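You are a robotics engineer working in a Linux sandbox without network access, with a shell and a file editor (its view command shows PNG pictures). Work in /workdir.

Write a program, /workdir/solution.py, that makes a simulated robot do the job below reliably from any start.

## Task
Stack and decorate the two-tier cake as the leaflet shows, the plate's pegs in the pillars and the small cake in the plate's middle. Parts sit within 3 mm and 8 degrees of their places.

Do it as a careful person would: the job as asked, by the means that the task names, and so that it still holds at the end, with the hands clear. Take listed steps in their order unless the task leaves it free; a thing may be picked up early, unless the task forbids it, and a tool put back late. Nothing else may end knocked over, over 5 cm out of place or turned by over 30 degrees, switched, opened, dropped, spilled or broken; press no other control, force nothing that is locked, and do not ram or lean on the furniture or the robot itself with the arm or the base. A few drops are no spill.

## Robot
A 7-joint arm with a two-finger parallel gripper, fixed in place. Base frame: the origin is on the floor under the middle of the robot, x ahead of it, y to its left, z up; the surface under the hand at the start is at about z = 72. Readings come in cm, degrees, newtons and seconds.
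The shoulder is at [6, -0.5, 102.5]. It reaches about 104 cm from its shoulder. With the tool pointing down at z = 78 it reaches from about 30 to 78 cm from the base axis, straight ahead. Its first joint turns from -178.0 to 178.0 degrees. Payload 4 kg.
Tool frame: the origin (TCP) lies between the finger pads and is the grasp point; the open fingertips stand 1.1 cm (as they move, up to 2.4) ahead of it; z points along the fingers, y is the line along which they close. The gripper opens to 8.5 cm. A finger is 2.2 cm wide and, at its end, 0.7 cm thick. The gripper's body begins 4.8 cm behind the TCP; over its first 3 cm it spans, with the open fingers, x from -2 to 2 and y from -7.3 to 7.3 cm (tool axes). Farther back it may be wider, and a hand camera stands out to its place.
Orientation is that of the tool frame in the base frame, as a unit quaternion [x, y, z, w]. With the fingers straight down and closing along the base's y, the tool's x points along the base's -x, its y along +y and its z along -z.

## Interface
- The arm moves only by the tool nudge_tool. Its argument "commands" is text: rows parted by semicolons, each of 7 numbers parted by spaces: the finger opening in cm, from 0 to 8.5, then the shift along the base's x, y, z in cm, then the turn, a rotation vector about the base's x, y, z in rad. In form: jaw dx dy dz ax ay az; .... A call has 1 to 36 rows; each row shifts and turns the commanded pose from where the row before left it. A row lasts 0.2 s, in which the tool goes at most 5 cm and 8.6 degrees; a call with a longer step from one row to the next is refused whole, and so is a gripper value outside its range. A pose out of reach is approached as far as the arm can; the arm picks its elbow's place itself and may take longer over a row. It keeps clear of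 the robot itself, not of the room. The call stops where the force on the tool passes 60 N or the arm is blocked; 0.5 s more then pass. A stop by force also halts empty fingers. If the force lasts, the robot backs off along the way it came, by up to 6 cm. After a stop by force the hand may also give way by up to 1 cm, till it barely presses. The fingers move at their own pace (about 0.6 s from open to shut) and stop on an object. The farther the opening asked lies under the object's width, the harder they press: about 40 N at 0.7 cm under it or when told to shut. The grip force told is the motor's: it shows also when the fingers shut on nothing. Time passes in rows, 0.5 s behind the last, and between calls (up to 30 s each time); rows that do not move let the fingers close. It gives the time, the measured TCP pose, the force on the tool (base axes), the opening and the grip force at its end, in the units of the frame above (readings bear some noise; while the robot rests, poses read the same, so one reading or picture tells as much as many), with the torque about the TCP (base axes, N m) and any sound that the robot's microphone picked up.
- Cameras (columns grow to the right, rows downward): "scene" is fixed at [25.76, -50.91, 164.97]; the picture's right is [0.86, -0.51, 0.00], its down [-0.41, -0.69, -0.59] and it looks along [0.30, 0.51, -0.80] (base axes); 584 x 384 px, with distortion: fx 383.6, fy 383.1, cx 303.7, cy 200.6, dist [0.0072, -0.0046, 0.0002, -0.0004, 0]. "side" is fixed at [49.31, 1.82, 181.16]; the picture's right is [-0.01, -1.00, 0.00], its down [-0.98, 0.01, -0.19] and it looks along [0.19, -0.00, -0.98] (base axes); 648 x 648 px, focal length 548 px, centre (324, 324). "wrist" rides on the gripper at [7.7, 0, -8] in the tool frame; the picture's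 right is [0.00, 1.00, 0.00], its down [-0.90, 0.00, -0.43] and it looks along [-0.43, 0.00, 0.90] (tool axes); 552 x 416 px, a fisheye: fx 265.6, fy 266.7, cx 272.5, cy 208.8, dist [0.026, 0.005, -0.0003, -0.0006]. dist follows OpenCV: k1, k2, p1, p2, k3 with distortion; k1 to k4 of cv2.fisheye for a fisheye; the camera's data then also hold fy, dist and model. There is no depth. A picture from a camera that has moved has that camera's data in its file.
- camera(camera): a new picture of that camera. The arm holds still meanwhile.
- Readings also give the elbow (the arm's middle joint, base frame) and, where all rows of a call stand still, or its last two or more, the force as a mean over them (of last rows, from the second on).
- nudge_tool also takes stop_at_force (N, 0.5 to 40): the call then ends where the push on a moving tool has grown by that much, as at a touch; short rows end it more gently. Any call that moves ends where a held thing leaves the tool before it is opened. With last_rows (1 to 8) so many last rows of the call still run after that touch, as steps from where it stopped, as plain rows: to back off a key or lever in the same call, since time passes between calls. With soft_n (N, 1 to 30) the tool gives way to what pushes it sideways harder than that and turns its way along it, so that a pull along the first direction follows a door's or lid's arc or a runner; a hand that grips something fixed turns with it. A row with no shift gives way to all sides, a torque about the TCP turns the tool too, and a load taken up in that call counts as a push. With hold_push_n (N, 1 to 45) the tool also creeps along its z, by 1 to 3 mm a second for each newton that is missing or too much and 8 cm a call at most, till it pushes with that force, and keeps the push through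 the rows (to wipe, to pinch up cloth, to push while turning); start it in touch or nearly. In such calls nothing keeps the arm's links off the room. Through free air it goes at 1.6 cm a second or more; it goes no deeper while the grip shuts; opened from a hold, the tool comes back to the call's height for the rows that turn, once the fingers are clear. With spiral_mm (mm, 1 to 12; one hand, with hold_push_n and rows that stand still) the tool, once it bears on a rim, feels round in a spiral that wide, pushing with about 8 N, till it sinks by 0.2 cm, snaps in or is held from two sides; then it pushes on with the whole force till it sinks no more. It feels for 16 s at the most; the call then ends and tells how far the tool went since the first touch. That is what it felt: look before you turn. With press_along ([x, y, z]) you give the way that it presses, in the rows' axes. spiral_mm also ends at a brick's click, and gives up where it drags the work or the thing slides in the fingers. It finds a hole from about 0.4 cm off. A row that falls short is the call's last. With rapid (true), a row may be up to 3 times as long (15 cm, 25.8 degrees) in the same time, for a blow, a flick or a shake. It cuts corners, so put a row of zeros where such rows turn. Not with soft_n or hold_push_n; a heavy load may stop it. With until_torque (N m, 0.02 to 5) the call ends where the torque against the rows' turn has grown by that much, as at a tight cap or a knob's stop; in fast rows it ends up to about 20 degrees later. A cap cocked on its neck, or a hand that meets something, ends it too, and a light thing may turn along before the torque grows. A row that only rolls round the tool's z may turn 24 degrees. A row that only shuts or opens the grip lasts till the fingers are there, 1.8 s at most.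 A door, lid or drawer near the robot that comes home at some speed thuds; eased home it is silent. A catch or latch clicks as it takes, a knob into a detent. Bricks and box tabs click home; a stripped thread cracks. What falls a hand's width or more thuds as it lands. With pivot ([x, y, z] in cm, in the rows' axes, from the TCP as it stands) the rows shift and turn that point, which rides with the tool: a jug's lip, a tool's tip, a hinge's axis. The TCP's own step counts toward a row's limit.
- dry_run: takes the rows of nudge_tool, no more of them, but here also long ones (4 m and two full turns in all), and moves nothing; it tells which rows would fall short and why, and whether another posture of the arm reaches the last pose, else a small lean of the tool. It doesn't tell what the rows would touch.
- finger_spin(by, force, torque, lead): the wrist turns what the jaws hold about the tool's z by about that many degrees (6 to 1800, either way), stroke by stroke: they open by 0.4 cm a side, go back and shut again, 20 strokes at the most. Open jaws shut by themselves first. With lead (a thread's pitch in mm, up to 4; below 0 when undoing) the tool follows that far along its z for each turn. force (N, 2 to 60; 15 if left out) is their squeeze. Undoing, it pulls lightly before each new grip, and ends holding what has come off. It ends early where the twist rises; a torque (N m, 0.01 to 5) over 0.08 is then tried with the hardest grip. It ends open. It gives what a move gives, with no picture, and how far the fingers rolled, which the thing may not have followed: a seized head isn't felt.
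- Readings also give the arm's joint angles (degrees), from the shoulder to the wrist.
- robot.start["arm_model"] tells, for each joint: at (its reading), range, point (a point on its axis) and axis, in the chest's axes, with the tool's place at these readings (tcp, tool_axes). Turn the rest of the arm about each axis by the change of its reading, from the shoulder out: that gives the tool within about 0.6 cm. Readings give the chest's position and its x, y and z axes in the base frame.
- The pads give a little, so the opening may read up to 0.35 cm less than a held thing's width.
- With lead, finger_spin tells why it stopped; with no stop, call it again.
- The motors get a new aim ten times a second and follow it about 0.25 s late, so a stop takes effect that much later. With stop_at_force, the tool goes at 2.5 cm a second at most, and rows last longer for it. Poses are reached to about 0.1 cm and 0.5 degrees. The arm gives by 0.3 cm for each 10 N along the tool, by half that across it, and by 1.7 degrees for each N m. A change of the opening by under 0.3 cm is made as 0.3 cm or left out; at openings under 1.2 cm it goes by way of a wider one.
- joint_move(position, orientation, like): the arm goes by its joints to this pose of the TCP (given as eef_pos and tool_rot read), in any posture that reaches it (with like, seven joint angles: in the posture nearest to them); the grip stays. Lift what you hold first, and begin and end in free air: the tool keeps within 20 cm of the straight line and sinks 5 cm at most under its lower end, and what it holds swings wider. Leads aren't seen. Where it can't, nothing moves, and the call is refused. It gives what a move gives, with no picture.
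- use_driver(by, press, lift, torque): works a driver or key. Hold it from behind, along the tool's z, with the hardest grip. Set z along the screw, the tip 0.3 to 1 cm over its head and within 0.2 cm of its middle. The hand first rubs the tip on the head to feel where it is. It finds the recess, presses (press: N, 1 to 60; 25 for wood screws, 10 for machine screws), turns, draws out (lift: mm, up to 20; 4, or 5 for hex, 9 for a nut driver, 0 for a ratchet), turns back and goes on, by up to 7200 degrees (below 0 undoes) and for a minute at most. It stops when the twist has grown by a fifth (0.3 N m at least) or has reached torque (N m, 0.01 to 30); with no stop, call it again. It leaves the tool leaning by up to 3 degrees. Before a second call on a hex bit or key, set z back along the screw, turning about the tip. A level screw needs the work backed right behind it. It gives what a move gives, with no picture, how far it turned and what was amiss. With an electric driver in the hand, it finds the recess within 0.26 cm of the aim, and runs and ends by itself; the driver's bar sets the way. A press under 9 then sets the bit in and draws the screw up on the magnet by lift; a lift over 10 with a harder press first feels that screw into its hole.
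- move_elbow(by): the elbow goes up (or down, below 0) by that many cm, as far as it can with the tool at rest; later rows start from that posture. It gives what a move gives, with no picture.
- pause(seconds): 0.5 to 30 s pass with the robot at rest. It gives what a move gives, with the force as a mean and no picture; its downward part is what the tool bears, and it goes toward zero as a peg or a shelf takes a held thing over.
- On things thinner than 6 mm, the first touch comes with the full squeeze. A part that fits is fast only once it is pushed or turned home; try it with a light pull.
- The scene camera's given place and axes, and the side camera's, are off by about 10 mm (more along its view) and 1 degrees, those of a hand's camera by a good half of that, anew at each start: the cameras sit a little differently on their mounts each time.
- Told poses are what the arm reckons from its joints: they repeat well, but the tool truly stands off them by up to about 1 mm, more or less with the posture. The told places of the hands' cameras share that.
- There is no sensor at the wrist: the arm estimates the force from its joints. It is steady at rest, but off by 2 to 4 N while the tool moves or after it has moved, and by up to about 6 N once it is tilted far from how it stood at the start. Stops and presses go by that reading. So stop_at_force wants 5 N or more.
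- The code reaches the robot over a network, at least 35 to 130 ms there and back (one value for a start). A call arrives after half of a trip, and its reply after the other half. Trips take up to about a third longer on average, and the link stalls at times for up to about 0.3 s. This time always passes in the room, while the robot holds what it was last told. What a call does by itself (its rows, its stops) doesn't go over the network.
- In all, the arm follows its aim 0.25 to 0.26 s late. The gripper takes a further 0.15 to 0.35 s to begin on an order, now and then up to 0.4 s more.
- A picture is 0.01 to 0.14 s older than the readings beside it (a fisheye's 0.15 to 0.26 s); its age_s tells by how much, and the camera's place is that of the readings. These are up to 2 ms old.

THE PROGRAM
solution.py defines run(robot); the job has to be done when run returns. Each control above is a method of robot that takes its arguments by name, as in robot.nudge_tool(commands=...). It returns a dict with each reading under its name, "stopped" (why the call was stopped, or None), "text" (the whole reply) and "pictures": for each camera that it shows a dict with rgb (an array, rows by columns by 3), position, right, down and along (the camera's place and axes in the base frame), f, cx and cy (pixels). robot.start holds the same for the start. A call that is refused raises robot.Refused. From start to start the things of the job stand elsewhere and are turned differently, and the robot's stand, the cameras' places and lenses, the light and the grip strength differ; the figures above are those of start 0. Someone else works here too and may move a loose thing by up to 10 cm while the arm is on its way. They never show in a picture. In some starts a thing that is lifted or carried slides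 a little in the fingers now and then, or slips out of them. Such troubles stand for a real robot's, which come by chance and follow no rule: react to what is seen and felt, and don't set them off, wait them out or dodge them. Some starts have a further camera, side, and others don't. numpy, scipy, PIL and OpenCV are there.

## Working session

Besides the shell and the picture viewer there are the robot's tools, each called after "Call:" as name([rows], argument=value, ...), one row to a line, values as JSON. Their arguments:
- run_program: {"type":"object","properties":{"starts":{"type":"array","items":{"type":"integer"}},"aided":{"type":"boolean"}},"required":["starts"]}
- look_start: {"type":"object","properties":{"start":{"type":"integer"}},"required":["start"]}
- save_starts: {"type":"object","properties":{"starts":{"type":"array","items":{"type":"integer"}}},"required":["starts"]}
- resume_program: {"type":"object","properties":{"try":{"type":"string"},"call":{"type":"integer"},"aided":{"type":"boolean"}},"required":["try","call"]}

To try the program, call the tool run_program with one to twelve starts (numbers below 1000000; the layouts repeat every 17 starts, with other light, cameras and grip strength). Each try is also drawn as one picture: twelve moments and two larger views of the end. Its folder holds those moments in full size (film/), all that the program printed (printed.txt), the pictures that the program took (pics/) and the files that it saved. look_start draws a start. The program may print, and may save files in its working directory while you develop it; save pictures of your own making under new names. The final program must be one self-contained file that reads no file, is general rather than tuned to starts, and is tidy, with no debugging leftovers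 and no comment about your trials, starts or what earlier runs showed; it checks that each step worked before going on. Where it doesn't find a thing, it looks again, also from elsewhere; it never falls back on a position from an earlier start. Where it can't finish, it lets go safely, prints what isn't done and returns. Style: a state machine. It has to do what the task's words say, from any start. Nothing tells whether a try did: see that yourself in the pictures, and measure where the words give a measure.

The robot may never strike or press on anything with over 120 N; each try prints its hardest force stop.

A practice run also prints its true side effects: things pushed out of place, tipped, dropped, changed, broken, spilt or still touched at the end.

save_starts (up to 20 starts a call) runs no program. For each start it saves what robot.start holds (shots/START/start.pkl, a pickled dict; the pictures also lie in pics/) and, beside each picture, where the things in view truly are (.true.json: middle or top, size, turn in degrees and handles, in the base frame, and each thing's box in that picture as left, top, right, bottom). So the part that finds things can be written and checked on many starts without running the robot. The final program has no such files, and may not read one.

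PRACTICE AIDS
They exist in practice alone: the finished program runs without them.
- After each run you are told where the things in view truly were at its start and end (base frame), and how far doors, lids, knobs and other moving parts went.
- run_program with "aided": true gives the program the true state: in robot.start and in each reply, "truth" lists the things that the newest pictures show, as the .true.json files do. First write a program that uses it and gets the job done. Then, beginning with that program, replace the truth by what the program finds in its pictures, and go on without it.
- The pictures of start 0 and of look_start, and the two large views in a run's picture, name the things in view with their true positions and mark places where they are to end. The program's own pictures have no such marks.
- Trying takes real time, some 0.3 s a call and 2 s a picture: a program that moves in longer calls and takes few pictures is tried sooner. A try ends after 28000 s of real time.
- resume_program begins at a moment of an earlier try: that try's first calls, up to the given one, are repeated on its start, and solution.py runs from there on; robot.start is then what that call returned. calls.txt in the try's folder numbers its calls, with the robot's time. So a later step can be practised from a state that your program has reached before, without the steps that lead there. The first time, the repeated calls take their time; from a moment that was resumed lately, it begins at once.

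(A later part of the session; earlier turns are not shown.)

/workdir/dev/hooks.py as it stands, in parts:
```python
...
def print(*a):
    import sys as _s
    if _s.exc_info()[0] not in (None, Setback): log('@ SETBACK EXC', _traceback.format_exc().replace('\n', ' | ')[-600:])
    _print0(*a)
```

```bash
cd /workdir; cat src/60_scene.py
```

```text
# ---------------------------------------------------------------------- the scene

@dataclass(eq=False)
class Part:
    kind: Kind
    pose: Pose
    placed: bool = False

    @property
    def middle(self):
        return self.kind.middle(self.pose)

    @property
    def top(self):
        return self.pose([0, 0, self.kind.height])


class Scene:
    """Where things were last seen, and the solids that the arm has to keep off."""
    WANTED = {SMALL: 1, PLATE: 1, ROSE: 1, WREATH: 1, HEART: 1, PILLAR: 4}

    def __init__(self):
        self.board = self.large = self.held = None
        self.parts, self.holders = [], []
        self.stand, self.furniture = box(Pose(), (-20, -17, 0), (20, 17, 87)), []
        self.unseen = [box(Pose(), (-100, -100, 0), (100, 100, 88))]

    def set_board(self, board):
        self.board = board
        self.holders = [Part(HOLDER, board * Pose(place), True) for place in HOLDER_PLACES]

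    def furnish(self, view):
        """The board lies on a table with a post at its far right, a laden bench behind it and a cart at its right."""
        behind = steel_edge(view, self.board.p + 15.5 * UP, EX, 19.7) - 0.3
        right = 0.2 - steel_edge(view, self.board.p + 14.3 * UP, -EY, 39.8)
        table = [((-23, -42, -30), (23, 42, TABLE_TOP - BOARD_TOP))]
        post = [((20.3, -44, -30), (30, -34, 200)), ((18, -48, 44), (30, -28, 200))]
        bench = [((behind, -60, -30), (80, 60, 16)), ((25, -60, -30), (80, 60, 33)), ((30, -60, -30), (80, 60, 200))]
        cart = [((-40, -90, -30), (40, right - 0.8, 14)), ((-40, -90, 10.5), (40, right, 14.7)),
                ((-40, -90, -30), (40, right - 3, 19))]
        self.furniture = [box(Pose(self.board.p), *corners) for corners in table + post + bench + cart]

    def cover(self):
        """Keep the arm over everything that may stand on the table, till it has been seen."""
        self.unseen = [box(self.board, (-23, -42, -30), (23, 42, 9))]

    def move_tower(self, pose):
        """Put the large cake at a pose, with all that has been placed on it."""
        change = pose * self.large.pose.inverse()
        for part in self.parts:
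            if part.placed:
                part.pose = change * part.pose

    def tower(self):
        """The large cake with the wide parts on it, as one kind of part."""
        local = self.large.pose.inverse()
        return replace(LARGE, pieces=[(local * part.pose)(piece) for kind in (LARGE, PLATE, SMALL)
                                      for part in self.placed(kind) for piece in kind.pieces[:2 - (kind is PLATE)]])

    def move_top_tier(self, shift):
        for part in self.parts:
            if part.placed and part.kind in (SMALL, WREATH, HEART):
                part.pose = part.pose.moved(shift)

    def move_board(self, shift):
        """Shift the board with all that is on it."""
        self.set_board(self.board.moved(shift))
        for part in self.parts:
            if part is not self.held:
                part.pose = part.pose.moved(shift)

    def loose(self, kind):
        return [part for part in self.parts if part.kind is kind and not part.placed]

    def placed(self, kind):
        return [part for part in self.parts if part.kind is kind and part.placed]

    def lacks(self, kind):
        """Whether a part of this kind has not been found."""
        return len(self.loose(kind) + self.placed(kind)) < self.WANTED[kind]

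    def holes(self):
        return self.large.pose(HOLES + LARGE_HEIGHT * UP)

    def is_free(self, hole):
        return not any(norm(level(part.pose.p - hole)) < 1.5 for part in self.placed(ROSE) + self.placed(PILLAR))

    def base_of(self, kind):
        """The placed part that a part of this kind goes on; for the plate, the cake under its pillars."""
        return self.placed({SMALL: PLATE, WREATH: SMALL, HEART: SMALL}.get(kind, LARGE))[0]

    def seats(self, kind):
        """The poses, all equally right, that the next part of a kind may end in."""
        if kind is PILLAR:
            place = max((hole for hole in self.holes()[1:] if self.is_free(hole)), key=norm) - SPIGOT * UP
        elif kind is PLATE:
            place = np.mean([pillar.top for pillar in self.placed(PILLAR)], axis=0) - PEG * UP
        else:
            place = self.base_of(kind).top - (SPIGOT if kind in (ROSE, HEART) else 0) * UP
        yaws = range(0, 360, 90 if kind in (PLATE, HEART) else 15)
        return [upright(place, azimuth_of(self.large.pose.x) + yaw) for yaw in yaws]

    def free_spots(self, count=8):
        """The roomiest places on the board, away from the way that the small cake has to go."""
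        spots = grid(self.board, *(BOARD_HALF - 7), 3).reshape(-1, 3)
        room = np.minimum(clearance(self.things(), spots[:, None] + UP, 0.0), 9 - overhang(self.board, spots) / 10)
        for cake in self.loose(SMALL):
            room -= 5 * (norm(spots - cake.pose.p) < 24)
        return spots[cheapest(-room, count)]

    def floor_under(self, point):
        """The height of the top that lies under a point."""
        tops = [part.top[2] for part in self.parts if part.placed and part.kind in (LARGE, PLATE, SMALL)
                and part.top[2] < point[2] + 1 and norm(level(point - part.top)) < part.kind.drums[-1][0] + 1]
        return max(tops, default=BOARD_TOP if overhang(self.board, point) < 1 else TABLE_TOP)

    def room(self):
        board = [box(self.board, (*-BOARD_HALF, -1), (*BOARD_HALF, 0))] if self.board else []
        return [self.stand] + self.furniture + board

    def things(self, *without):
        parts = [part for part in self.parts + self.holders if part is not self.held and part not in without]
        return self.unseen + [solid for part in parts for solid in part.kind.solids(part.pose)]

    def solids(self, *without):
        return self.room() + self.things(*without)


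class Eyes:
    """Moves the wrist camera about, measures things and keeps the scene up to date."""

    def __init__(self, arm, scene):
        self.arm, self.scene, self.camera = arm, scene, Camera(arm)
        self.surveys = 0

    def look(self):
        return self.camera.look()

    def look_from(self, poses, costs):
        """Take a picture from the best of some tool poses."""
        tracks, solids = [[pose] for pose in poses], self.scene.solids()
        self.arm.travel_to_best(tracks, costs + self.arm.rate(tracks, solids, self.arm.balls(), 1.5, 3), solids)
        return self.look()

    def look_like(self, target, distance, azimuth, lean, sight):
        """Take a picture from about a given viewpoint."""
        changes = np.array(list(itertools.product((0, 3, 6), (0, 15, -15, 30, -30, 50, -50), (0, 10, -10, 20, -20))))
        poses = [viewpoint(target, distance + far, azimuth + turn, lean + tip, sight) for far, turn, tip in changes]
        return self.look_from(poses, np.abs(changes) @ [1 / 4, 1 / 30, 1 / 20])

    def look_at(self, target, distance, side=UP, off=0.0, ignore=()):
        """Take a picture of a point, unobstructed, from off degrees beside the direction side."""
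        options = np.array(list(itertools.product((0, 4, 9), range(-150, 181, 30), (-20, 0, 14, 28, 42))))
        poses = [viewpoint(target, distance + far, azimuth, lean, 14) for far, azimuth, lean in options]
        sights = np.array([pose(CAMERA_SEAT) - target for pose in poses])
        lines = target + np.linspace(0.15, 1, 12)[:, None] * sights[:, None]
        hidden = clearance(self.scene.things(*ignore), lines, 1.0) < 0
        astray = np.abs(np.degrees(np.arccos(np.clip(unit(sights) @ unit(side), -1, 1))) - off)
        turns = np.array([norm(self.arm.pose.turn_to(pose)) for pose in poses])
        steep = unit(sights)[:, 2] > 0.68
        return self.look_from(poses, options[:, 0] / 8 + astray / 15 + turns / 6 + 3 * hidden + 3 * ~steep)

    def survey(self):
        """Look over the whole table and find the board, the large cake and all loose parts."""
        scene = self.scene
        views = [] if scene.board else [self._find_board()]
        scene.cover()
        aside = (0, 5, -5)[self.surveys % 3]
        self.surveys += 1
        for ahead, left in ((6, 25), (-9, 25), (-9, 0), (6, 0), (6, -25), (-9, -25)):
            views.append(self.look_like(scene.board((ahead + aside / 2, left + aside, 0)), 30, 3 * aside, 12, 12))
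        if scene.large is None:
            self._calibrate(views)
        scene.set_board(fit_board(scene.board, views[-6:]))
        self._find_parts(views[-6:])
        scene.unseen = []

    def _find_board(self):
        for azimuth, height in ((0, 112), (20, 116), (-20, 116)):
            self.arm.travel([Pose((48, -4, height), axes(heading(azimuth, 72), heading(azimuth)))], self.scene.solids())
            view = self.look()
            board = find_board(view)
            if board:
                self.scene.set_board(fit_board(board, [view]))
                self.scene.furnish(view)
                return view
        raise Setback('the board is not seen')

    def _calibrate(self, views):
        guess = self.scene.board.moved(LARGE_HEIGHT * UP)
        tops = [hole_sightings(view, guess.moved(ahead * guess.x + left * guess.y))[0] for view in views[-4:-2]
                for ahead, left in itertools.product((0, -4.5, 4.5, -9, 9), (0, -4.5, 4.5, -9, 9))]
        top = next((top for top in tops if top), None)
        if top is None:
            raise Setback('the large cake is not seen')
        close = [self.look_like(top.p, distance, azimuth_of(top.p) + azimuth, lean, sight)
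                 for distance, azimuth, lean, sight in ((20, 0, 10, 12), (16, 75, 0, 5), (18, 75, 40, 10),
                                                        (18, 0, 40, 10), (18, -75, 40, 10), (16, -75, 0, 5))]
        top = calibrate(self.camera, close + nearest_views(views, top.p, 7), top)
        self.scene.large = Part(LARGE, top.moved(-LARGE_HEIGHT * UP), True)
        self.scene.parts.append(self.scene.large)

    def _find_parts(self, views):
        scene, search = self.scene, Search(views, self.scene.board)
        self._follow_tower(views)
        scene.parts = [part for part in scene.parts if part.placed]
        for part in scene.parts:
            search.blank(part.kind, part.pose)
        for kind, count in scene.WANTED.items():
            if kind is PILLAR:
                for holder in scene.holders:
                    search.blank(HOLDER, holder.pose)
            for _ in range(count - len(scene.placed(kind))):
                pose = search.find(kind)
                if pose:
                    scene.parts.append(Part(kind, pose))

    def _follow_tower(self, views):
        """Follow the large cake if it no longer stands where it stood."""
        scene, old = self.scene, self.scene.large.pose
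        near = nearest_views(views, scene.large.middle, 4) or views
        pose, shares = fit(scene.tower(), old, near, np.array([0.5, 0.5, 0.1, 0.1, 0.1, 0.1]))
        if shares.mean() < 0.4:
            pose = Search(views, scene.board).find(LARGE) or old
        if norm(level(pose.p - old.p)) > 0.3:
            pose = old.moved(level(pose.p - old.p))
            scene.move_tower(pose * yawed(ring_turn(near, pose.moved(LARGE_HEIGHT * UP))))

    def find_tower(self):
        self._follow_tower(self.two_views(self.scene.large, far=28))

    def refit(self, part, views, least=0.6):
        """Fit a resting part in views; False, and nothing changed, if one of them does not confirm it."""
        pose, shares = settle(part.kind, part.pose, views)
        confirmed = shares.mean() > least and shares.min() > least - 0.15
        if confirmed:
            part.pose = laid_flat(part.kind, pose, views)
        return confirmed

    def two_views(self, part, side=UP, far=None):
        """Two pictures of a part, 35 degrees apart, from close by or from a given distance."""
        distance = far or 13 + 0.6 * part.kind.size
        first = self.look_at(part.middle, distance, side, 10, [part])
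        return [first, self.look_at(part.middle, distance, first.pose.p - part.middle, 35, [part])]

    def locate(self, part):
        """Measure a loose part and its neighbours from close by; gives the views."""
        views = self.two_views(part)
        if not self.refit(part, views):
            raise Setback(f'the {part.kind.name} is not where it was')
        for other in self.scene.parts:
            if other is not part and not other.placed and norm(other.middle - part.middle) < 11:
                self.refit(other, views)
        return views

    def find_on_tower(self, kind):
        """A part that has been left at or beside its place, or None."""
        scene = self.scene
        seat = scene.seats(kind)[0]
        if kind is PILLAR:
            views = self.two_views(Part(kind, scene.large.pose.moved(LARGE_HEIGHT * UP)), far=22)
            poses = [self._standing_pillar(upright(hole - SPIGOT * UP), views)
                     for hole in scene.holes()[1:] if scene.is_free(hole)]
            return next((Part(kind, pose, True) for pose in poses if pose), None)
        views = self.two_views(Part(kind, seat))
        shifts = grid(Pose(), 4, 4, 1).reshape(-1, 3)
        pose, shares = best_fit(settle(kind, seat.moved(shift), views) for shift in shifts)
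        return Part(kind, pose, kind is SMALL) if shares.min() > 0.6 else None

    @staticmethod
    def _standing_pillar(pose, views):
        """The pose of a pillar near this one, by the hole in its top; None unless both views agree on it."""
        first, second = (dot_offsets(view, pose([PILLAR.height * UP]), 1.2)[0] for view in views)
        return pose.moved((first + second) / 2) if norm(first - second) < 0.25 else None

    def measure_placed(self, part):
        """The pose of a part that should stand in its place, or None if it is not seen there."""
        for side in (UP, heading(120, -60), heading(240, -60)):
            views = self.two_views(part, side)
            if part.kind in (ROSE, PILLAR):
                self.follow_holes(views[0])
            if part.kind is PILLAR:
                pose = self._standing_pillar(part.pose, views)
            else:
                pose, shares = settle(part.kind, part.pose, views)
                pose = pose if shares.mean() > 0.45 else None
            if pose:
                return pose
        return None

    def measure_top_tier(self):
        """Look straight down on the small cake; gives the shift that centres it, and its wreath, on the plate."""
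        scene = self.scene
        cake, plate = scene.placed(SMALL)[0], scene.placed(PLATE)[0]
        view = self.look_at(cake.top, 14, ignore=scene.parts)
        sliding = np.array([0.6, 0.6, 0.05, 0.1, 0.1, 0.001])
        pose, shares = fit(PLATE, plate.pose, [view], sliding, reaches=(18, 12, 8, 5, 3, 2.5))
        if shares[0] < 0.5:
            raise Setback('the rim of the plate is not seen')
        scene.move_tower(scene.large.pose.moved(level(pose.p - plate.pose.p)))
        shift = hole_offset(view, cake.pose, 1.0 if scene.placed(WREATH) else 3.0)
        for wreath in scene.placed(WREATH):
            pose, shares = best_fit(fit(WREATH, wreath.pose * yawed(yaw), [view], sliding + [0, 0, 0, 0, 0, 10])
                                    for yaw in (0, 12, -12))
            seen = level(pose.p - wreath.pose.p) if shares[0] > 0.5 else None
            if scene.placed(HEART):         # it covers the hole
                shift = seen
            elif seen is not None and shift is not None:
                wreath.pose = wreath.pose.moved(seen - shift)
        if shift is None:
            raise Setback('the small cake is not seen on the plate')
        scene.move_top_tier(shift)
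        return level(plate.pose.p - np.mean([part.pose.p for part in [cake] + scene.placed(WREATH)], axis=0))

    def follow_holes(self, view):
        """Correct the large cake's place by the open holes that a view shows from above, if they agree."""
        scene = self.scene
        holes = [hole for hole in scene.holes() if scene.is_free(hole) and angle_between(view.pose.p - hole, UP) < 45]
        offsets = dot_offsets(view, np.array(holes), 0.8) if holes else np.zeros((0, 3))
        offsets = offsets[~np.isnan(offsets[:, 0])]
        if len(offsets) == 1 and norm(offsets[0]) < 0.25 or len(offsets) > 1 and offsets.std(0).max() < 0.15:
            scene.move_tower(scene.large.pose.moved(np.median(offsets, axis=0)))

    def confirms_tower(self, view, least=0.33):
        """Whether a view shows the tower where it is thought to stand."""
        if not self.scene.placed(PLATE):
            self.follow_holes(view)
        leeway = np.array([0.1, 0.1, 0.1, 0.3, 0.3, 0.001])
        return fit(self.scene.tower(), self.scene.large.pose, [view], leeway, reaches=(4, 2.5))[1][0] > least

    def show_over_board(self, tools, points, heights=(7, 12)):
        """Poses with these tool orientations that show points (tool frame) against bare board, and their costs."""
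        scene = self.scene
        spots = grid(scene.board, *(BOARD_HALF - 5), 4).reshape(-1, 3)
        sight = unit(points.mean(0) - CAMERA_SEAT)
        poses = [Pose(spot + tool.R @ (sight * height / (tool.R @ sight)[2] - points.mean(0)), tool.R)
                 for tool in tools for spot in spots for height in heights if (tool.R @ sight)[2] < -0.4]
        eyes = np.array([pose(CAMERA_SEAT) for pose in poses])[:, None]
        rays = np.array([pose(points) for pose in poses]) - eyes
        ground = eyes + rays * (BOARD_TOP - eyes[..., 2:]) / np.minimum(rays[..., 2:], -0.1)
        lines = ground[:, :, None] + np.linspace(0, 0.45, 6)[:, None] * (eyes - ground)[:, :, None]
        bare = np.minimum(clearance(scene.things(), lines, 0.0), -overhang(scene.board, ground))
        effort = [norm(pose.p - self.arm.pose.p) / 30 + norm(self.arm.pose.turn_to(pose)) for pose in poses]
        return poses, 4 * np.clip(1 - bare / 2, 0, 1).mean(1) + effort
```

```bash
cd /workdir; cat src/65_handler.py src/70_pincher.py
```

```text
# ---------------------------------------------------------------------- handling

class Handler:
    """What all ways of handling share. Each one can take, measure, put, park and let go of its parts."""
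    ATTEMPTS = 4        # with one hold, before the part is laid down and taken anew

    def __init__(self, arm, scene, eyes):
        self.arm, self.scene, self.eyes = arm, scene, eyes
        self.hold = None        # the held part's pose in the tool's frame
        self.resting = False    # whether the held part stands on something
        self.tried = []         # the tool poses of earlier picks
        self.doubts = 0         # how often the tower did not show past the held part

    def easiest(self, parts):
        return parts[0]

    def blockers(self, part):
        """The loose parts that have to be moved aside before this one can be taken."""
        return []

    def holds(self):
        self.arm.rest()
        return self.arm.grips()

    def _repeats(self, tool, within):
        """How many earlier picks were made from about this pose."""
        return sum(norm(tool.p - old.p) < within and norm(tool.turn_to(old)) < 0.3 for old in self.tried)

    def _holding(self, part, hold):
        self.scene.held, self.hold, self.arm.load = part, hold, part.kind.balls(hold)

    def forget(self):
        """Note that the hand is empty."""
        self.scene.held, self.hold, self.resting, self.arm.load = None, None, False, np.zeros((0, 4))

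    def _confirm_still_there(self, part, views):
        before = part.middle
        if not self.eyes.refit(part, views + [self.eyes.look()]) or norm(part.middle - before) > 0.6:
            raise Setback(f'the {part.kind.name} has moved')

    def _tower_has_moved(self, view):
        """Whether the tower does not show past a wide part; as that may also hide it, this is believed only once."""
        missed = not self.eyes.confirms_tower(view, 0.2)
        self.doubts += missed
        return missed and self.doubts == 1

    def check(self, part):
        """Whether a part that has just been put sits in its place; if not, it counts as loose again."""
        pose = self.eyes.measure_placed(part)
        if pose is None:
            part.placed = False
            raise Setback(f'the {part.kind.name} is not seen in its place')
        miss = part.kind.middle(pose) - part.middle
        part.placed = (norm(level(miss)) < (0.22 if part.kind is WREATH else 0.5) and abs(miss[2]) < 0.4
                       and angle_between(pose.z, UP) < 9)
        part.pose = part.pose.moved(level(miss)) if part.placed else pose
        return part.placed


@dataclass
class Grip:
    """A way to pinch a part across its axis; the camera is on the side of the part's top."""
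    height: float           # where on the axis
    slant: float            # degrees by which the fingers point down the axis
    width: float
    cost: float = 0.0
    aside: float = 0.0      # how far the pinched spot lies from the pads' middle, towards the camera

    def pose(self, turn):
        R = axes(heading(turn, self.slant), heading(turn, self.slant - 90))
        return Pose(self.height * UP - R @ [self.aside, 0, fingertip(self.width) - 1.1], R)

    def bite(self, pose):
        """How far inside the pads' rim the pinched spot lies, with the tool at a pose in the part's frame."""
        x, _, z = pose.inverse()(self.height * UP)
        return min(fingertip(self.width) - z, PAD_HALF_WIDTH - abs(x))


GRIPS = {
    PILLAR: [Grip(4.8, 0, 1.76), Grip(5.5, 0, 1.76), Grip(4.1, 0, 1.76, 0.4), Grip(5.4, -7, 1.76, 0.3),
             Grip(4.8, 12, 1.76, 0.1), Grip(4.6, 30, 1.76, 1.0), Grip(2.3, 0, 2.3, 1.2), Grip(0.9, 0, 1.0, 1.5),
             Grip(7.4, 0, 2.3, 1.5, -0.7)] + [Grip(7.4, slant, 2.3, 1.2) for slant in (-10, 0, 30, 60, 90)],
    ROSE: [Grip(3.4, slant, 3.57, abs(slant - 100) / 50) for slant in (-52, -45, 15, 30, 50, 70, 90, 100, 110)],
    WREATH: [Grip(0.8, slant, 5.6, (90 - slant) / 40, -(90 - slant) / 60) for slant in (90, 80, 70, 60)],
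    HEART: [Grip(6.25, slant, 4.2, (slant / 40) ** 2, min((slant + 6) / 50, 0.45))
            for slant in (-18, -6, 5, 15, 30, 50)] + [Grip(2.2, slant, 1.6, 1.5) for slant in (-25, -6, 15)],
}
PRESS = {PILLAR: 0.8, ROSE: 0.8, WREATH: 0.6, HEART: 0.8}


def raised(tool, gaps, normal, floor):
    """The tool slid in the plane between its fingers till they stand above a floor at these openings."""
    balls = np.vstack([finger_balls(gap) for gap in gaps])
    lowest = (tool(balls[:, :3]) @ normal - balls[:, 3]).min()
    way = normal - tool.y * (tool.y @ normal)
    return tool.moved(way * max(floor - lowest, 0) / max(way @ normal, 0.2))


def backed(tool, distance):
    return tool.moved(-distance * tool.z)


@dataclass
class Pick:
    """A planned pick: the grip, the tool in the part's frame and the opening to come with."""
    grip: Grip
    pose: Pose
    opening: float
    cost: float


class Pincher(Handler):
    """Handles the rose, the pillars, the wreath and the heart."""
    APPROACH = 7.0
    PROBES = (0, 0, 0.25, -0.25, 0, 0.45, -0.45)    # how far ahead of its place the heart is tried, one after the other
    ROSE_LAID = ((0, 2.35), (60, 1.3), (82, 1.9))   # tilt and height of the middle from which it settles on its side

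    def __init__(self, arm, scene, eyes):
        super().__init__(arm, scene, eyes)
        self.grip = None        # how the part is pinched
        self.references = []    # views that show it in its measured hold
        self.probes = 0         # how often the heart has been tried on the cake

    def _tool_for(self, part, pick):
        tool = part.pose * pick.pose
        floor = self.scene.floor_under(tool([0, 0, fingertip(pick.grip.width)]))
        return raised(tool, [pick.grip.width, pick.opening], UP, floor + 0.12)

    def _seat_costs(self, part, hold, width, seats):
        """The tracks (hover, seat, retreat) that put a part held so at each seat, and their costs."""
        tools = [seat * hold.inverse() for seat in seats]
        tracks = [[tool.moved(4 * UP - 2 * level(tool.z)), tool, backed(tool, 2.5), backed(tool, 6)] for tool in tools]
        edge_on = np.array([abs(seat.x[0]) for seat in seats]) * (part.kind is HEART)
        return tracks, self.arm.rate(tracks, self.scene.solids(part), hand_balls(width + 1.2), 0.05, 0.6) + edge_on

    def plan(self, part, to_place):
        """The best pick of a part, or None; with to_place, one from which it can be put in its place."""
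        kind, picks = part.kind, []
        turns = azimuth_of(-UP @ part.pose.R) + np.arange(0, 360, 10)
        if kind is WREATH:
            turns = range(18, 360, 36)
        elif kind is HEART:
            turns = (90, -90) if part.pose.z[2] > 0.8 else turns[:1]
        for grip in GRIPS[kind]:
            pose, placing = grip.pose(0), 0.0
            if to_place:
                pose = raised(pose, [grip.width], UP, 0.3 if kind is WREATH else SPIGOT + 0.4)
                hold = (yawed(turns[0]) * pose).inverse()
                placing = self._seat_costs(part, hold, grip.width, self.scene.seats(kind))[1].min()
            picks += [Pick(grip, yawed(turn) * pose, grip.width + slack, grip.cost + placing + 0.4 * (slack < 1))
                      for turn in turns for slack in (1.5, 0.8)
                      if np.isfinite(placing) and (part.pose.R @ heading(turn, grip.slant))[2] < 0.1]
        best = None
        for opening in {pick.opening for pick in picks}:
            group = [pick for pick in picks if pick.opening == opening]
            costs = self._pick_costs(part, group, hand_balls(opening))
            for index in cheapest(costs, 1):
                if best is None or costs[index] < best.cost:
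                    best = group[index]
                    best.cost = costs[index]
        return best

    def _pick_costs(self, part, picks, balls):
        """The fingers may brush loose pillars aside, but nothing else; a pick that failed is not readily repeated."""
        scene = self.scene
        yielding = [other for other in scene.loose(PILLAR) if other is not part and other.pose.z[2] < 0.8]
        solids = scene.things(part, *yielding) + [lambda points, solid=solid: 0.4 + 0.5 * solid(points)
                                                  for other in yielding for solid in PILLAR.solids(other.pose)]
        tools = [self._tool_for(part, pick) for pick in picks]
        tracks = [[backed(tool, back) for back in (self.APPROACH, 2, 1, 0)] + [tool.moved(4 * UP)] for tool in tools]
        costs = self.arm.rate(tracks, solids, balls, 0.05, 0.7)
        for index, (pick, tool) in enumerate(zip(picks, tools)):
            bite = pick.grip.bite(part.pose.inverse() * tool)
            costs[index] += pick.cost + 3 * abs(tool.y[2]) + 3 * self._repeats(tool, 0.6)
            costs[index] += 4 * max(0.8 - bite, 0) ** 2 if bite > 0.1 else np.inf
        return np.where(hand_clearance(scene.room(), tools, balls) > 0.05, costs, np.inf)

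    def easiest(self, parts):
        return min(parts, key=lambda part: getattr(self.plan(part, True), 'cost', np.inf)) if parts[1:] else parts[0]

    def _topple(self, part):
        """Tip over the heart where it stands on its edge."""
        arm, scene = self.arm, self.scene
        lobe = level(part.pose(6 * UP)) + (part.middle[2] + 1.3 + fingertip(0)) * UP
        tracks = [[Pose(lobe + ahead * way + rise * UP, axes(-UP, heading(azimuth)))
                   for ahead, rise in ((-3, 6), (-3, 0), (0.7, 0), (0.7, 6))]
                  for way in (level(part.pose.y), -level(part.pose.y)) for azimuth in range(0, 360, 45)]
        arm.set_jaw(0.4)
        costs = arm.rate(tracks, scene.solids(part), hand_balls(0.4), 0.1, 1.5)
        costs += [overhang(scene.board, track[-1].p) / 2 for track in tracks]
        for pose in tracks[arm.travel_to_best(tracks, costs, scene.solids())][1:]:
            arm.line(pose, 4)

    def take(self, part, to_place):
        arm, scene = self.arm, self.scene
        views = self.eyes.locate(part)
        if part.kind is HEART and is_on_edge(part.pose):
            self._topple(part)
            raise Setback('the heart had to be tipped over first')
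        pick = to_place and self.plan(part, True) or self.plan(part, False)
        if pick is None:
            raise Setback(f'the {part.kind.name} cannot be reached')
        arm.set_jaw(pick.opening)
        tool = self._tool_for(part, pick)
        arm.travel([backed(tool, self.APPROACH), tool, tool.moved(4 * UP)], scene.solids())
        self._confirm_still_there(part, views)
        tool = self._tool_for(part, pick)
        self.tried.append(tool)
        arm.line(backed(tool, 3.5), 10)
        if arm.creep([backed(tool, left) for left in (1.2, 0.4, 0)], (0, 0, fingertip(pick.grip.width)), 2, 9) > 0.3:
            raise Setback(f'the fingers met something beside the {part.kind.name}')
        if not arm.pinch(pick.grip.width, PRESS[part.kind]):
            arm.set_jaw(pick.opening)
            raise Setback(f'the fingers missed the {part.kind.name}')
        self.grip = pick.grip
        self._holding(part, arm.pose.inverse() * part.pose)
        arm.way_out = tool.moved(6 * UP)
        arm.line(tool.moved(3 * UP), 4)
        arm.line(arm.way_out, 10)

    def measure(self):
        """Show the held part against the bare board and fit it there."""
        arm, kind = self.arm, self.scene.held.kind
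        tools = [Pose(R=R) for turn in (0, 60, -60)
                 for R in (spin(UP, turn) @ arm.pose.R, axes(heading(turn, 70), heading(turn)))]
        points = self.hold(np.vstack([circle(radius, z, 4) for radius, *ends in kind.drums for z in ends]))
        view = self.eyes.look_from(*self.eyes.show_over_board(tools, points))
        if not arm.grips():
            raise Setback(f'the {kind.name} has slipped out')
        best = self._fit_hold(view)
        if best is None:
            raise Setback(f'the {kind.name} is not seen between the fingers')
        self._holding(self.scene.held, best)
        self.references = [view]

    def _fit_hold(self, view):
        """The hold that a view confirms, the nearer to the expected one the better; None if there is none."""
        kind, best, best_merit = self.scene.held.kind, None, 0.5
        leeway = np.array({ROSE: [0.4, 0.08, 0.4, 2, 10, 15], WREATH: [0.4, 0.08, 0.4, 2, 10, 5],
                           HEART: [0.4, 0.2, 0.4, 5, 10, 5], PILLAR: [0.4, 0.08, 0.4, 2, 10, 0.001]}[kind])
        twists = {ROSE: [spin(UP, 24), spin(UP, -24)], HEART: [spin(EY, 10), spin(EY, -10)]}.get(kind, [])
        pinched = self.grip.height * UP
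        for tilt, slide in itertools.product((0, 15, -15, 30, -30, 50, -50), (0, 0.8, -0.8)):
            for twist in (np.eye(3), *twists):
                guess = self.hold.turned(spin(EY, tilt), self.hold(pinched))
                guess = view.tool * guess.moved(slide * guess.z) * Pose().turned(twist, pinched)
                frame = axes(guess.z, np.cross(view.tool.y, guess.z))
                pose, shares = fit(kind, guess, [view], leeway, frame, (14, 9, 5, 3, 2.5))
                hold = view.tool.inverse() * pose
                merit = shares[0] - min(angle_between(hold.z, self.hold.z) / 100, 0.15)
                if merit > best_merit:
                    best, best_merit = hold, merit
            if best_merit > 0.72:
                break
        return best

    def _has_shifted(self, view, pixels):
        return all(drift(self.scene.held.kind, self.hold, before, view) > pixels for before in self.references)

    def _follow_roll(self, view, most):
        """Take up how the heart has rolled between the pads, by so many degrees at most; False if it is not so."""
        pinched = self.grip.height * UP
        held = view.tool * self.hold
        guesses = [held * Pose().turned(spin(EY, roll), pinched) for roll in (0, 3, -3, 6, -6, 10, -10)]
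        leeway = np.array([0.15, 0.1, 0.15, 3, 3, 1])
        pose, shares = best_fit(fit(HEART, guess, [view], leeway, guess.R, (5, 3, 2.5)) for guess in guesses)
        aside, ahead, along = held.inverse()(pose.p)
        roll = -math.degrees(aside / self.grip.height)
        if shares[0] < 0.6 or abs(roll) > most or abs(ahead) > 0.42 or abs(along) > 0.35:
            return False
        self._holding(self.scene.held, self.hold * Pose().turned(spin(EY, roll), pinched))
        return True

    def _confirm_hold(self, view, roll):
        """Make sure that the part still sits as it was measured; the heart may have rolled by some degrees."""
        kind = self.scene.held.kind
        if not (kind is HEART and self._follow_roll(view, roll)) and self._has_shifted(view, 1.2):
            raise Setback(f'the {kind.name} has slid in the fingers')
        self.references.append(view)

    def _is_firm(self):
        """Whether the part lies well enough between the pads to be put in."""
        kind, (aside, _, ahead) = self.scene.held.kind, self.hold(self.grip.height * UP)
        if kind is HEART:
            return abs(aside) < 0.9 and abs(self.hold.z[1]) < 0.3
        return kind is not PILLAR or ahead < fingertip(self.arm.gap) - 0.3

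    def put(self):
        """Put the held part in its place; False if this hold does not allow that."""
        arm, scene, eyes, part = self.arm, self.scene, self.eyes, self.scene.held
        if not self._is_firm():
            return False
        if part.kind is HEART and self.probes:
            eyes.measure_top_tier()
        tracks, costs = self._seat_costs(part, self.hold, arm.gap, scene.seats(part.kind))
        if not cheapest(costs, 1):
            return False
        index = arm.travel_to_best(tracks, costs, scene.solids())
        view = eyes.look()
        if not eyes.confirms_tower(view):
            if not eyes.confirms_tower(eyes.look_at(scene.large.top, 26, ignore=scene.parts)):
                eyes.find_tower()
                raise Setback('the large cake is not where it was')
            arm.travel(tracks[index], scene.solids())
            view = eyes.look()
        self._confirm_hold(view, 13)
        seat = scene.seats(part.kind)[index]
        tool = seat * self.hold.inverse()
        arm.way_out = tool.moved((1.7 if part.kind is WREATH else 3.5) * UP)
        arm.line(arm.way_out, 6)
        if part.kind is WREATH:
            left = arm.lower(tool, self.hold.p, (1.2, 0.6, 0.1))
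        elif part.kind is HEART:
            left = self._plant(seat)
        else:
            left = self._insert(tool)
        if self._has_shifted(eyes.look(), 7) or left > 0.3:
            raise Setback(f'the {part.kind.name} does not go in')
        part.pose, part.placed, self.resting = seat, True, True
        return True

    def _insert(self, tool):
        """Lower a spigot into its hole, going on where it only rubs; gives how far short it ends."""
        arm = self.arm
        left = arm.lower(tool, self.hold.p, (3.0, 2.6, 2.2, 1.5, 0.8, 0.1))
        for _ in range(2):
            inside = left < SPIGOT - 0.5
            if left < 0.25 or not inside and arm.force[2] > 2 or self._has_shifted(self.eyes.look(), 4):
                break
            left = arm.lower(tool, self.hold.p, (left / 2, 0.1), force=12 if inside else 6)
        return left

    def _plant(self, seat):
        """Lower the heart into its hole; a tip that misses presses the soft cake, and the wreath on it, down."""
        arm = self.arm
        goal = seat.moved(self.PROBES[self.probes % len(self.PROBES)] * np.cross(arm.pose.y, UP))

        def lower(*heights):
            return arm.lower(goal * self.hold.inverse(), self.hold.p, heights)

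        lower(3.0, 2.6, 2.25)
        before = self.eyes.look()
        self._confirm_hold(before, 3)
        self.probes += 1
        left = lower(2.15, 1.7, 1.35)
        if sinking(self.scene.placed(WREATH)[0].pose, before, self.eyes.look()) > 0.22 or left > 0.25:
            raise Setback('the heart misses its hole')
        return lower(0.7, 0.1)

    def park(self):
        """Lay the held part on a free spot of the board."""
        arm, scene, part = self.arm, self.scene, self.scene.held
        ways = self.ROSE_LAID if part.kind is ROSE else [rest[:2] for rest in part.kind.rests]
        for drop in (0.15, 0.7, 1.4):
            rests = [part.kind.resting((middle + drop) * UP, 0, tilt) * yawed(roll) for tilt, middle in ways
                     for roll in range(0, 360 if tilt else 1, 180 if part.kind is HEART else 30)]
            rests = sorted(rests, key=lambda rest: (rest * self.hold.inverse()).z[2])[:2]
            seats = [upright(spot, yaw) * rest
                     for spot in scene.free_spots() for yaw in range(0, 360, 30) for rest in rests]
            tracks, costs = self._seat_costs(part, self.hold, arm.gap, seats)
            if cheapest(costs, 1):
                break
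        index = arm.travel_to_best(tracks, costs, scene.solids())
        arm.line(tracks[index][1].moved(UP), 6)
        arm.lower(tracks[index][1], self.hold.p, (0.4, 0), 0.8)
        part.pose, self.resting = seats[index].moved(-drop * UP), True

    def let_go(self):
        arm = self.arm
        arm.way_out = backed(arm.pose, 6)
        arm.set_jaw(self.grip.width + 1.2)
        self.forget()
        arm.rest()
        arm.line(backed(arm.pose, 2.5), 4)
        arm.line(arm.way_out, 10)
```

Call:
run_program(starts=[115,116,117,118,119])

```text
start 115: the program ran to its end; ended at 1203 s after 824 calls; force stops 0; side effects: none; picture: runs/057_start115/film.png
truly, at the start (base frame, cm): large iced cake middle [54.2, -9.8, 76.8], turned 150.0 degrees; cake pillar middle [36.7, 6.7, 74.1], turned 92.0 degrees; cake pillar middle [59.4, 15.4, 77.2], turned -89.0 degrees; cake pillar middle [54.7, 15.8, 74.1], turned 3.0 degrees; cake pillar middle [36.3, 2.5, 74.1], turned -72.0 degrees; sugar rose middle [43.4, -29.2, 75.3], turned -36.0 degrees; separator plate middle [39.0, 19.9, 73.7], turned -20.0 degrees; small iced cake middle [35.0, -42.1, 75.6], turned -135.0 degrees; sugar wreath middle [59.8, -34.3, 73.6], turned -173.0 degrees; heart topper middle [53.0, -39.1, 73.7], turned -18.0 degrees; green prep board middle [48.7, -10.3, 73.6], turned -89.0 degrees; pasta roller crank middle [80.3, -34.5, 92.8], turned to -0.0 degrees (shut 0.0, open 360.0); two-tier cake leaflet middle [82.5, -1.6, 100.6], turned -89.0 degrees; sugared doughnut middle [47.8, -66.9, 88.8]; sugared doughnut middle [57.0, -67.1, 88.8]
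truly, at the end (base frame, cm): large iced cake middle [54.4, -9.6, 76.8], turned 150.0 degrees; cake pillar middle [53.1, -5.0, 82.7], turned 53.0 degrees; cake pillar middle [59.0, -8.4, 82.7], turned -157.0 degrees; cake pillar middle [55.6, -14.3, 82.7], turned 106.0 degrees; cake pillar middle [49.7, -10.9, 82.7], turned 98.0 degrees; sugar rose middle [54.3, -9.6, 81.0], turned 61.0 degrees; separator plate middle [54.5, -9.7, 86.4], turned -30.0 degrees; small iced cake middle [54.5, -9.5, 89.8], turned -125.0 degrees; sugar wreath middle [54.5, -9.6, 93.1], turned -151.0 degrees; heart topper middle [54.4, -9.6, 94.2], turned 150.0 degrees; two-tier cake leaflet middle [82.5, -1.6, 100.6], turned -89.0 degrees; green prep board middle [48.9, -10.1, 73.6], turned -89.0 degrees
truly, parts that move: pasta roller crank turns from 0 (shut) to 360 (open) degrees: -0 at the start, -0 to -0 on the way, -0 at the end; pasta roller back roll turns from 0 (shut) to 360 (open) degrees: -0 at the start, -0 to -0 on the way, -0 at the end; cooking apple basket slides from 0 (shut) to 250 (open) mm: 0 at the start, 0 to 0 on the way, 0 at the end
Setback: the rose does not go in.
Setback: the rose is not seen between the fingers.
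Setback: the rose is not seen between the fingers.
Setback: the rose is not seen between the fingers.
Setback: the wreath has slid in the fingers.
The cake is stacked and decorated.

start 116: the program ran to its end; ended at 1242 s after 857 calls; force stops 0; side effects: none; picture: runs/057_start116/film.png
truly, at the start (base frame, cm): large iced cake middle [51.9, -7.7, 76.8], turned -90.0 degrees; cake pillar middle [62.5, 7.8, 74.1], turned 138.0 degrees; cake pillar middle [64.3, 17.9, 77.2], turned -90.0 degrees; cake pillar middle [59.3, 26.7, 74.0], turned -177.0 degrees; cake pillar middle [59.8, 19.0, 74.1], turned -28.0 degrees; sugar rose middle [52.0, -33.4, 75.3], turned 98.0 degrees; separator plate middle [42.9, 18.3, 73.7], turned 124.0 degrees; small iced cake middle [40.4, -37.2, 75.6], turned -153.0 degrees; sugar wreath middle [59.2, -31.4, 73.6], turned -45.0 degrees; heart topper middle [64.0, -22.1, 76.9], turned -90.0 degrees; green prep board middle [53.4, -7.7, 73.6], turned -90.0 degrees
truly, at the end (base frame, cm): large iced cake middle [52.1, -7.6, 76.8], turned -89.0 degrees; cake pillar middle [48.7, -4.2, 82.7], turned 7.0 degrees; cake pillar middle [55.5, -10.9, 82.7], turned -31.0 degrees; cake pillar middle [55.4, -4.2, 82.7], turned 24.0 degrees; cake pillar middle [48.7, -11.0, 82.7], turned 144.0 degrees; sugar rose middle [52.1, -7.6, 81.0], turned 106.0 degrees; separator plate middle [52.1, -7.7, 86.4], turned 91.0 degrees; small iced cake middle [52.1, -7.8, 89.8], turned -161.0 degrees; sugar wreath middle [52.1, -7.7, 93.1], turned -41.0 degrees; heart topper middle [52.1, -7.8, 94.2], turned -180.0 degrees; green prep board middle [53.6, -7.5, 73.6], turned -89.0 degrees
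truly, parts that move: pasta roller crank turns from 0 (shut) to 360 (open) degrees: -0 at the start, -0 to -0 on the way, -0 at the end; cooking apple basket slides from 0 (shut) to 250 (open) mm: 0 at the start, 0 to 0 on the way, 0 at the end; pasta roller front roll turns from 0 (shut) to 360 (open) degrees: 0 at the start, 0 to 0 on the way, 0 at the end; pasta roller back roll turns from 0 (shut) to 360 (open) degrees: -0 at the start, -0 to -0 on the way, -0 at the end
Setback: the pillar has slipped out.
Setback: the heart misses its hole.
The cake is stacked and decorated.

start 117: the program ran to its end; ended at 1212 s after 806 calls; force stops 0; side effects: none; picture: runs/057_start117/film.png
truly, at the start (base frame, cm): large iced cake middle [57.5, 2.5, 76.8], turned -90.0 degrees; cake pillar middle [68.0, 28.1, 74.1], turned 20.0 degrees; cake pillar middle [68.4, 36.5, 74.1], turned -85.0 degrees; cake pillar middle [62.4, 22.6, 74.1], turned -66.0 degrees; cake pillar middle [61.8, 31.9, 74.1], turned -77.0 degrees; sugar rose middle [56.5, -34.2, 74.3], turned -107.0 degrees; separator plate middle [44.4, 29.5, 73.7], turned -132.0 degrees; small iced cake middle [48.2, -24.8, 75.6], turned -7.0 degrees; sugar wreath middle [63.8, -22.4, 73.6], turned -126.0 degrees; heart topper middle [69.1, -30.5, 73.7], turned -88.0 degrees; green prep board middle [59.0, 2.5, 73.6], turned -90.0 degrees
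truly, at the end (base frame, cm): large iced cake middle [57.7, 2.7, 76.8], turned -89.0 degrees; cake pillar middle [54.4, -0.8, 82.7], turned -83.0 degrees; cake pillar middle [54.3, 6.0, 82.7], turned 173.0 degrees; cake pillar middle [61.2, -0.7, 82.7], turned 113.0 degrees; cake pillar middle [61.1, 6.1, 82.7], turned 31.0 degrees; sugar rose middle [57.7, 2.7, 81.0], turned -91.0 degrees; separator plate middle [57.7, 2.6, 86.4], turned -180.0 degrees; small iced cake middle [57.7, 2.6, 89.8], turned -18.0 degrees; sugar wreath middle [57.7, 2.6, 93.1], turned -114.0 degrees; heart topper middle [57.7, 2.6, 94.2], turned 0.0 degrees; two-tier cake leaflet middle [93.0, 15.0, 100.6], turned -94.0 degrees; green prep board middle [59.2, 2.6, 73.6], turned -90.0 degrees
truly, parts that move: pasta roller crank turns from 0 (shut) to 360 (open) degrees: -0 at the start, -0 to -0 on the way, -0 at the end; cooking apple basket slides from 0 (shut) to 250 (open) mm: 0 at the start, 0 to 0 on the way, 0 at the end; pasta roller front roll turns from 0 (shut) to 360 (open) degrees: 0 at the start, 0 to 0 on the way, 0 at the end; pasta roller back roll turns from 0 (shut) to 360 (open) degrees: -0 at the start, -0 to -0 on the way, -0 at the end
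Setback: the pillar has slid in the fingers.
Setback: the plate has slipped out.
The cake is stacked and decorated.

start 118: the program ran to its end; ended at 1157 s after 791 calls; force stops 0; side effects: none; picture: runs/057_start118/film.png
truly, at the start (base frame, cm): large iced cake middle [50.8, -10.6, 76.8], turned -91.0 degrees; cake pillar middle [51.4, 14.4, 74.1], turned 147.0 degrees; cake pillar middle [53.6, 22.8, 74.0], turned 175.0 degrees; cake pillar middle [59.2, 11.0, 74.1], turned 125.0 degrees; cake pillar middle [57.8, 22.2, 74.1], turned -8.0 degrees; sugar rose middle [58.3, -25.2, 75.3], turned 58.0 degrees; separator plate middle [39.8, 9.4, 73.7], turned 83.0 degrees; small iced cake middle [46.4, -39.3, 75.6], turned -55.0 degrees; sugar wreath middle [62.6, -43.8, 73.6], turned -52.0 degrees; heart topper middle [50.2, -29.7, 73.7], turned -92.0 degrees; sugared doughnut middle [52.8, -66.9, 88.8]; green prep board middle [52.3, -10.6, 73.6], turned -91.0 degrees
truly, at the end (base frame, cm): large iced cake middle [51.0, -10.6, 76.8], turned -91.0 degrees; cake pillar middle [54.4, -14.0, 82.7], turned 110.0 degrees; cake pillar middle [54.5, -7.2, 82.7], turned 24.0 degrees; cake pillar middle [47.7, -7.1, 82.7], turned 53.0 degrees; cake pillar middle [47.6, -13.9, 82.7], turned 141.0 degrees; sugar rose middle [51.0, -10.6, 81.0], turned 73.0 degrees; separator plate middle [51.0, -10.6, 86.4], turned 89.0 degrees; small iced cake middle [51.0, -10.8, 89.8], turned -45.0 degrees; sugar wreath middle [51.1, -10.7, 93.1], turned -58.0 degrees; heart topper middle [51.0, -10.8, 94.2], turned -1.0 degrees; green prep board middle [52.4, -10.5, 73.6], turned -91.0 degrees
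truly, parts that move: pasta roller crank turns from 0 (shut) to 360 (open) degrees: -0 at the start, -0 to -0 on the way, -0 at the end; pasta roller front roll turns from 0 (shut) to 360 (open) degrees: 0 at the start, 0 to 0 on the way, 0 at the end; cooking apple basket slides from 0 (shut) to 250 (open) mm: 0 at the start, 0 to 0 on the way, 0 at the end
The cake is stacked and decorated.

start 119: the program ran to its end; ended at 1235 s after 846 calls; force stops 0; side effects: none; picture: runs/057_start119/film.png
truly, at the start (base frame, cm): large iced cake middle [72.5, -3.7, 76.8], turned -4.0 degrees; cake pillar middle [70.9, 10.8, 74.1], turned 157.0 degrees; cake pillar middle [68.9, 21.9, 74.1], turned -133.0 degrees; cake pillar middle [57.8, -6.9, 74.1], turned -88.0 degrees; cake pillar middle [52.1, -4.7, 74.1], turned 131.0 degrees; sugar rose middle [59.0, -26.9, 75.3], turned 50.0 degrees; separator plate middle [50.0, 21.4, 73.7], turned -135.0 degrees; small iced cake middle [58.4, -39.5, 75.6], turned -118.0 degrees; sugar wreath middle [73.0, -36.6, 73.6], turned 149.0 degrees; heart topper middle [52.2, -19.8, 73.7], turned 122.0 degrees; green prep board middle [64.4, -3.0, 73.6], turned -90.0 degrees
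truly, at the end (base frame, cm): large iced cake middle [72.6, -3.5, 76.8], turned -4.0 degrees; cake pillar middle [75.7, -7.1, 82.7], turned 154.0 degrees; cake pillar middle [76.2, -0.4, 82.7], turned 47.0 degrees; cake pillar middle [69.4, 0.1, 82.7], turned 96.0 degrees; cake pillar middle [69.0, -6.6, 82.7], turned 79.0 degrees; sugar rose middle [72.6, -3.5, 81.0], turned 117.0 degrees; separator plate middle [72.5, -3.5, 86.4], turned 176.0 degrees; small iced cake middle [72.4, -3.5, 89.8], turned -130.0 degrees; sugar wreath middle [72.5, -3.5, 93.1], turned 171.0 degrees; heart topper middle [72.5, -3.5, 94.2], turned 87.0 degrees; two-tier cake leaflet middle [95.7, 3.1, 100.5], turned -93.0 degrees; green prep board middle [64.4, -2.8, 73.6], turned -90.0 degrees
truly, parts that move: pasta roller crank turns from 0 (shut) to 360 (open) degrees: -0 at the start, -0 to -0 on the way, -0 at the end; pasta roller front roll turns from 0 (shut) to 360 (open) degrees: 0 at the start, 0 to 0 on the way, 0 at the end; cooking apple basket slides from 0 (shut) to 250 (open) mm: 0 at the start, 0 to 0 on the way, 0 at the end; pasta roller back roll turns from 0 (shut) to 360 (open) degrees: -0 at the start, -0 to -0 on the way, -0 at the end
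Setback: the hand met something beside the small cake.
The cake is stacked and decorated.
```

```bash
cd /workdir; md5sum solution.py runs/056_start11*/solution.py runs/057_start11*/solution.py | awk '{print $1}' | sort | uniq -c
python3 - <<'E'
import glob,cv2,numpy as np
ims=[]
for d in sorted(glob.glob('runs/056_start11*')+glob.glob('runs/057_start11*'),key=lambda d:d[-3:]):
    f=sorted(glob.glob(d+'/film/11_*.png'))[0]
    im=cv2.imread(f); print(d,im.shape)
    h,w=im.shape[:2]
    im=cv2.resize(im[int(h*.0):int(h*.85),int(w*.2):int(w*.8)],(380,360),interpolation=cv2.INTER_CUBIC)
    cv2.putText(im,d[-3:],(4,20),0,0.7,(0,255,255),2); ims.append(im)
ims+= [np.zeros_like(ims[0])]*2
cv2.imwrite('v/ends.png',np.vstack([np.hstack(ims[i:i+4]) for i in (0,4,8)]))
E
echo ---; grep -nE "open\(|pickle|import |truth|start [0-9]|trial|debug|TODO|imwrite|np\.load|np\.save" solution.py; echo ---; grep -n "print(" solution.py; echo ---; head -40 solution.py
```

```text
     11 e4e5d0c6b5850b3a6388d0946e2f96a2
runs/056_start110 (400, 640, 3)
runs/056_start111 (400, 640, 3)
runs/056_start112 (400, 640, 3)
runs/056_start113 (400, 640, 3)
runs/056_start114 (400, 640, 3)
runs/057_start115 (400, 640, 3)
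runs/057_start116 (400, 640, 3)
runs/057_start117 (400, 640, 3)
runs/057_start118 (400, 640, 3)
runs/057_start119 (400, 640, 3)
---
7:import itertools
8:import math
9:from dataclasses import dataclass, replace
11:import cv2
12:import numpy as np
13:from scipy.optimize import least_squares
14:from scipy.spatial.transform import Rotation
524:    def open(self):
2443:    def _lower_and_open(self):
---
2340:                print(f'Setback: {trouble}.')
2405:            print(f'Setback: the {self.part.kind.name} does not sit in its place.')
2433:                print(f'Setback: {trouble}.')
2435:        print('Not done: ' + ', '.join(left) + '.' if left else 'The cake is stacked and decorated.')
---
"""Stack and decorate the two-tier cake with one arm and its wrist camera.

The job is a state machine (class Job). Lengths are in cm, in the robot's base frame
unless a frame is named. A part's own frame has its origin in the middle of its foot
and its z along its upright axis.
"""
import itertools
import math
from dataclasses import dataclass, replace

import cv2
import numpy as np
from scipy.optimize import least_squares
from scipy.spatial.transform import Rotation


class Setback(Exception):
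    """A step did not work out; the state machine looks again and retries it."""


# ---------------------------------------------------------------------- geometry

EX, EY, UP = np.eye(3)


def norm(v):
    return np.linalg.norm(v, axis=-1)


def unit(v):
    v = np.asarray(v, float)
    return v / np.maximum(norm(v), 1e-12)[..., None]


def level(v):
    """The horizontal part of a vector."""
    return np.asarray(v, float) * [1, 1, 0]


def heading(azimuth, dip=0.0):
```

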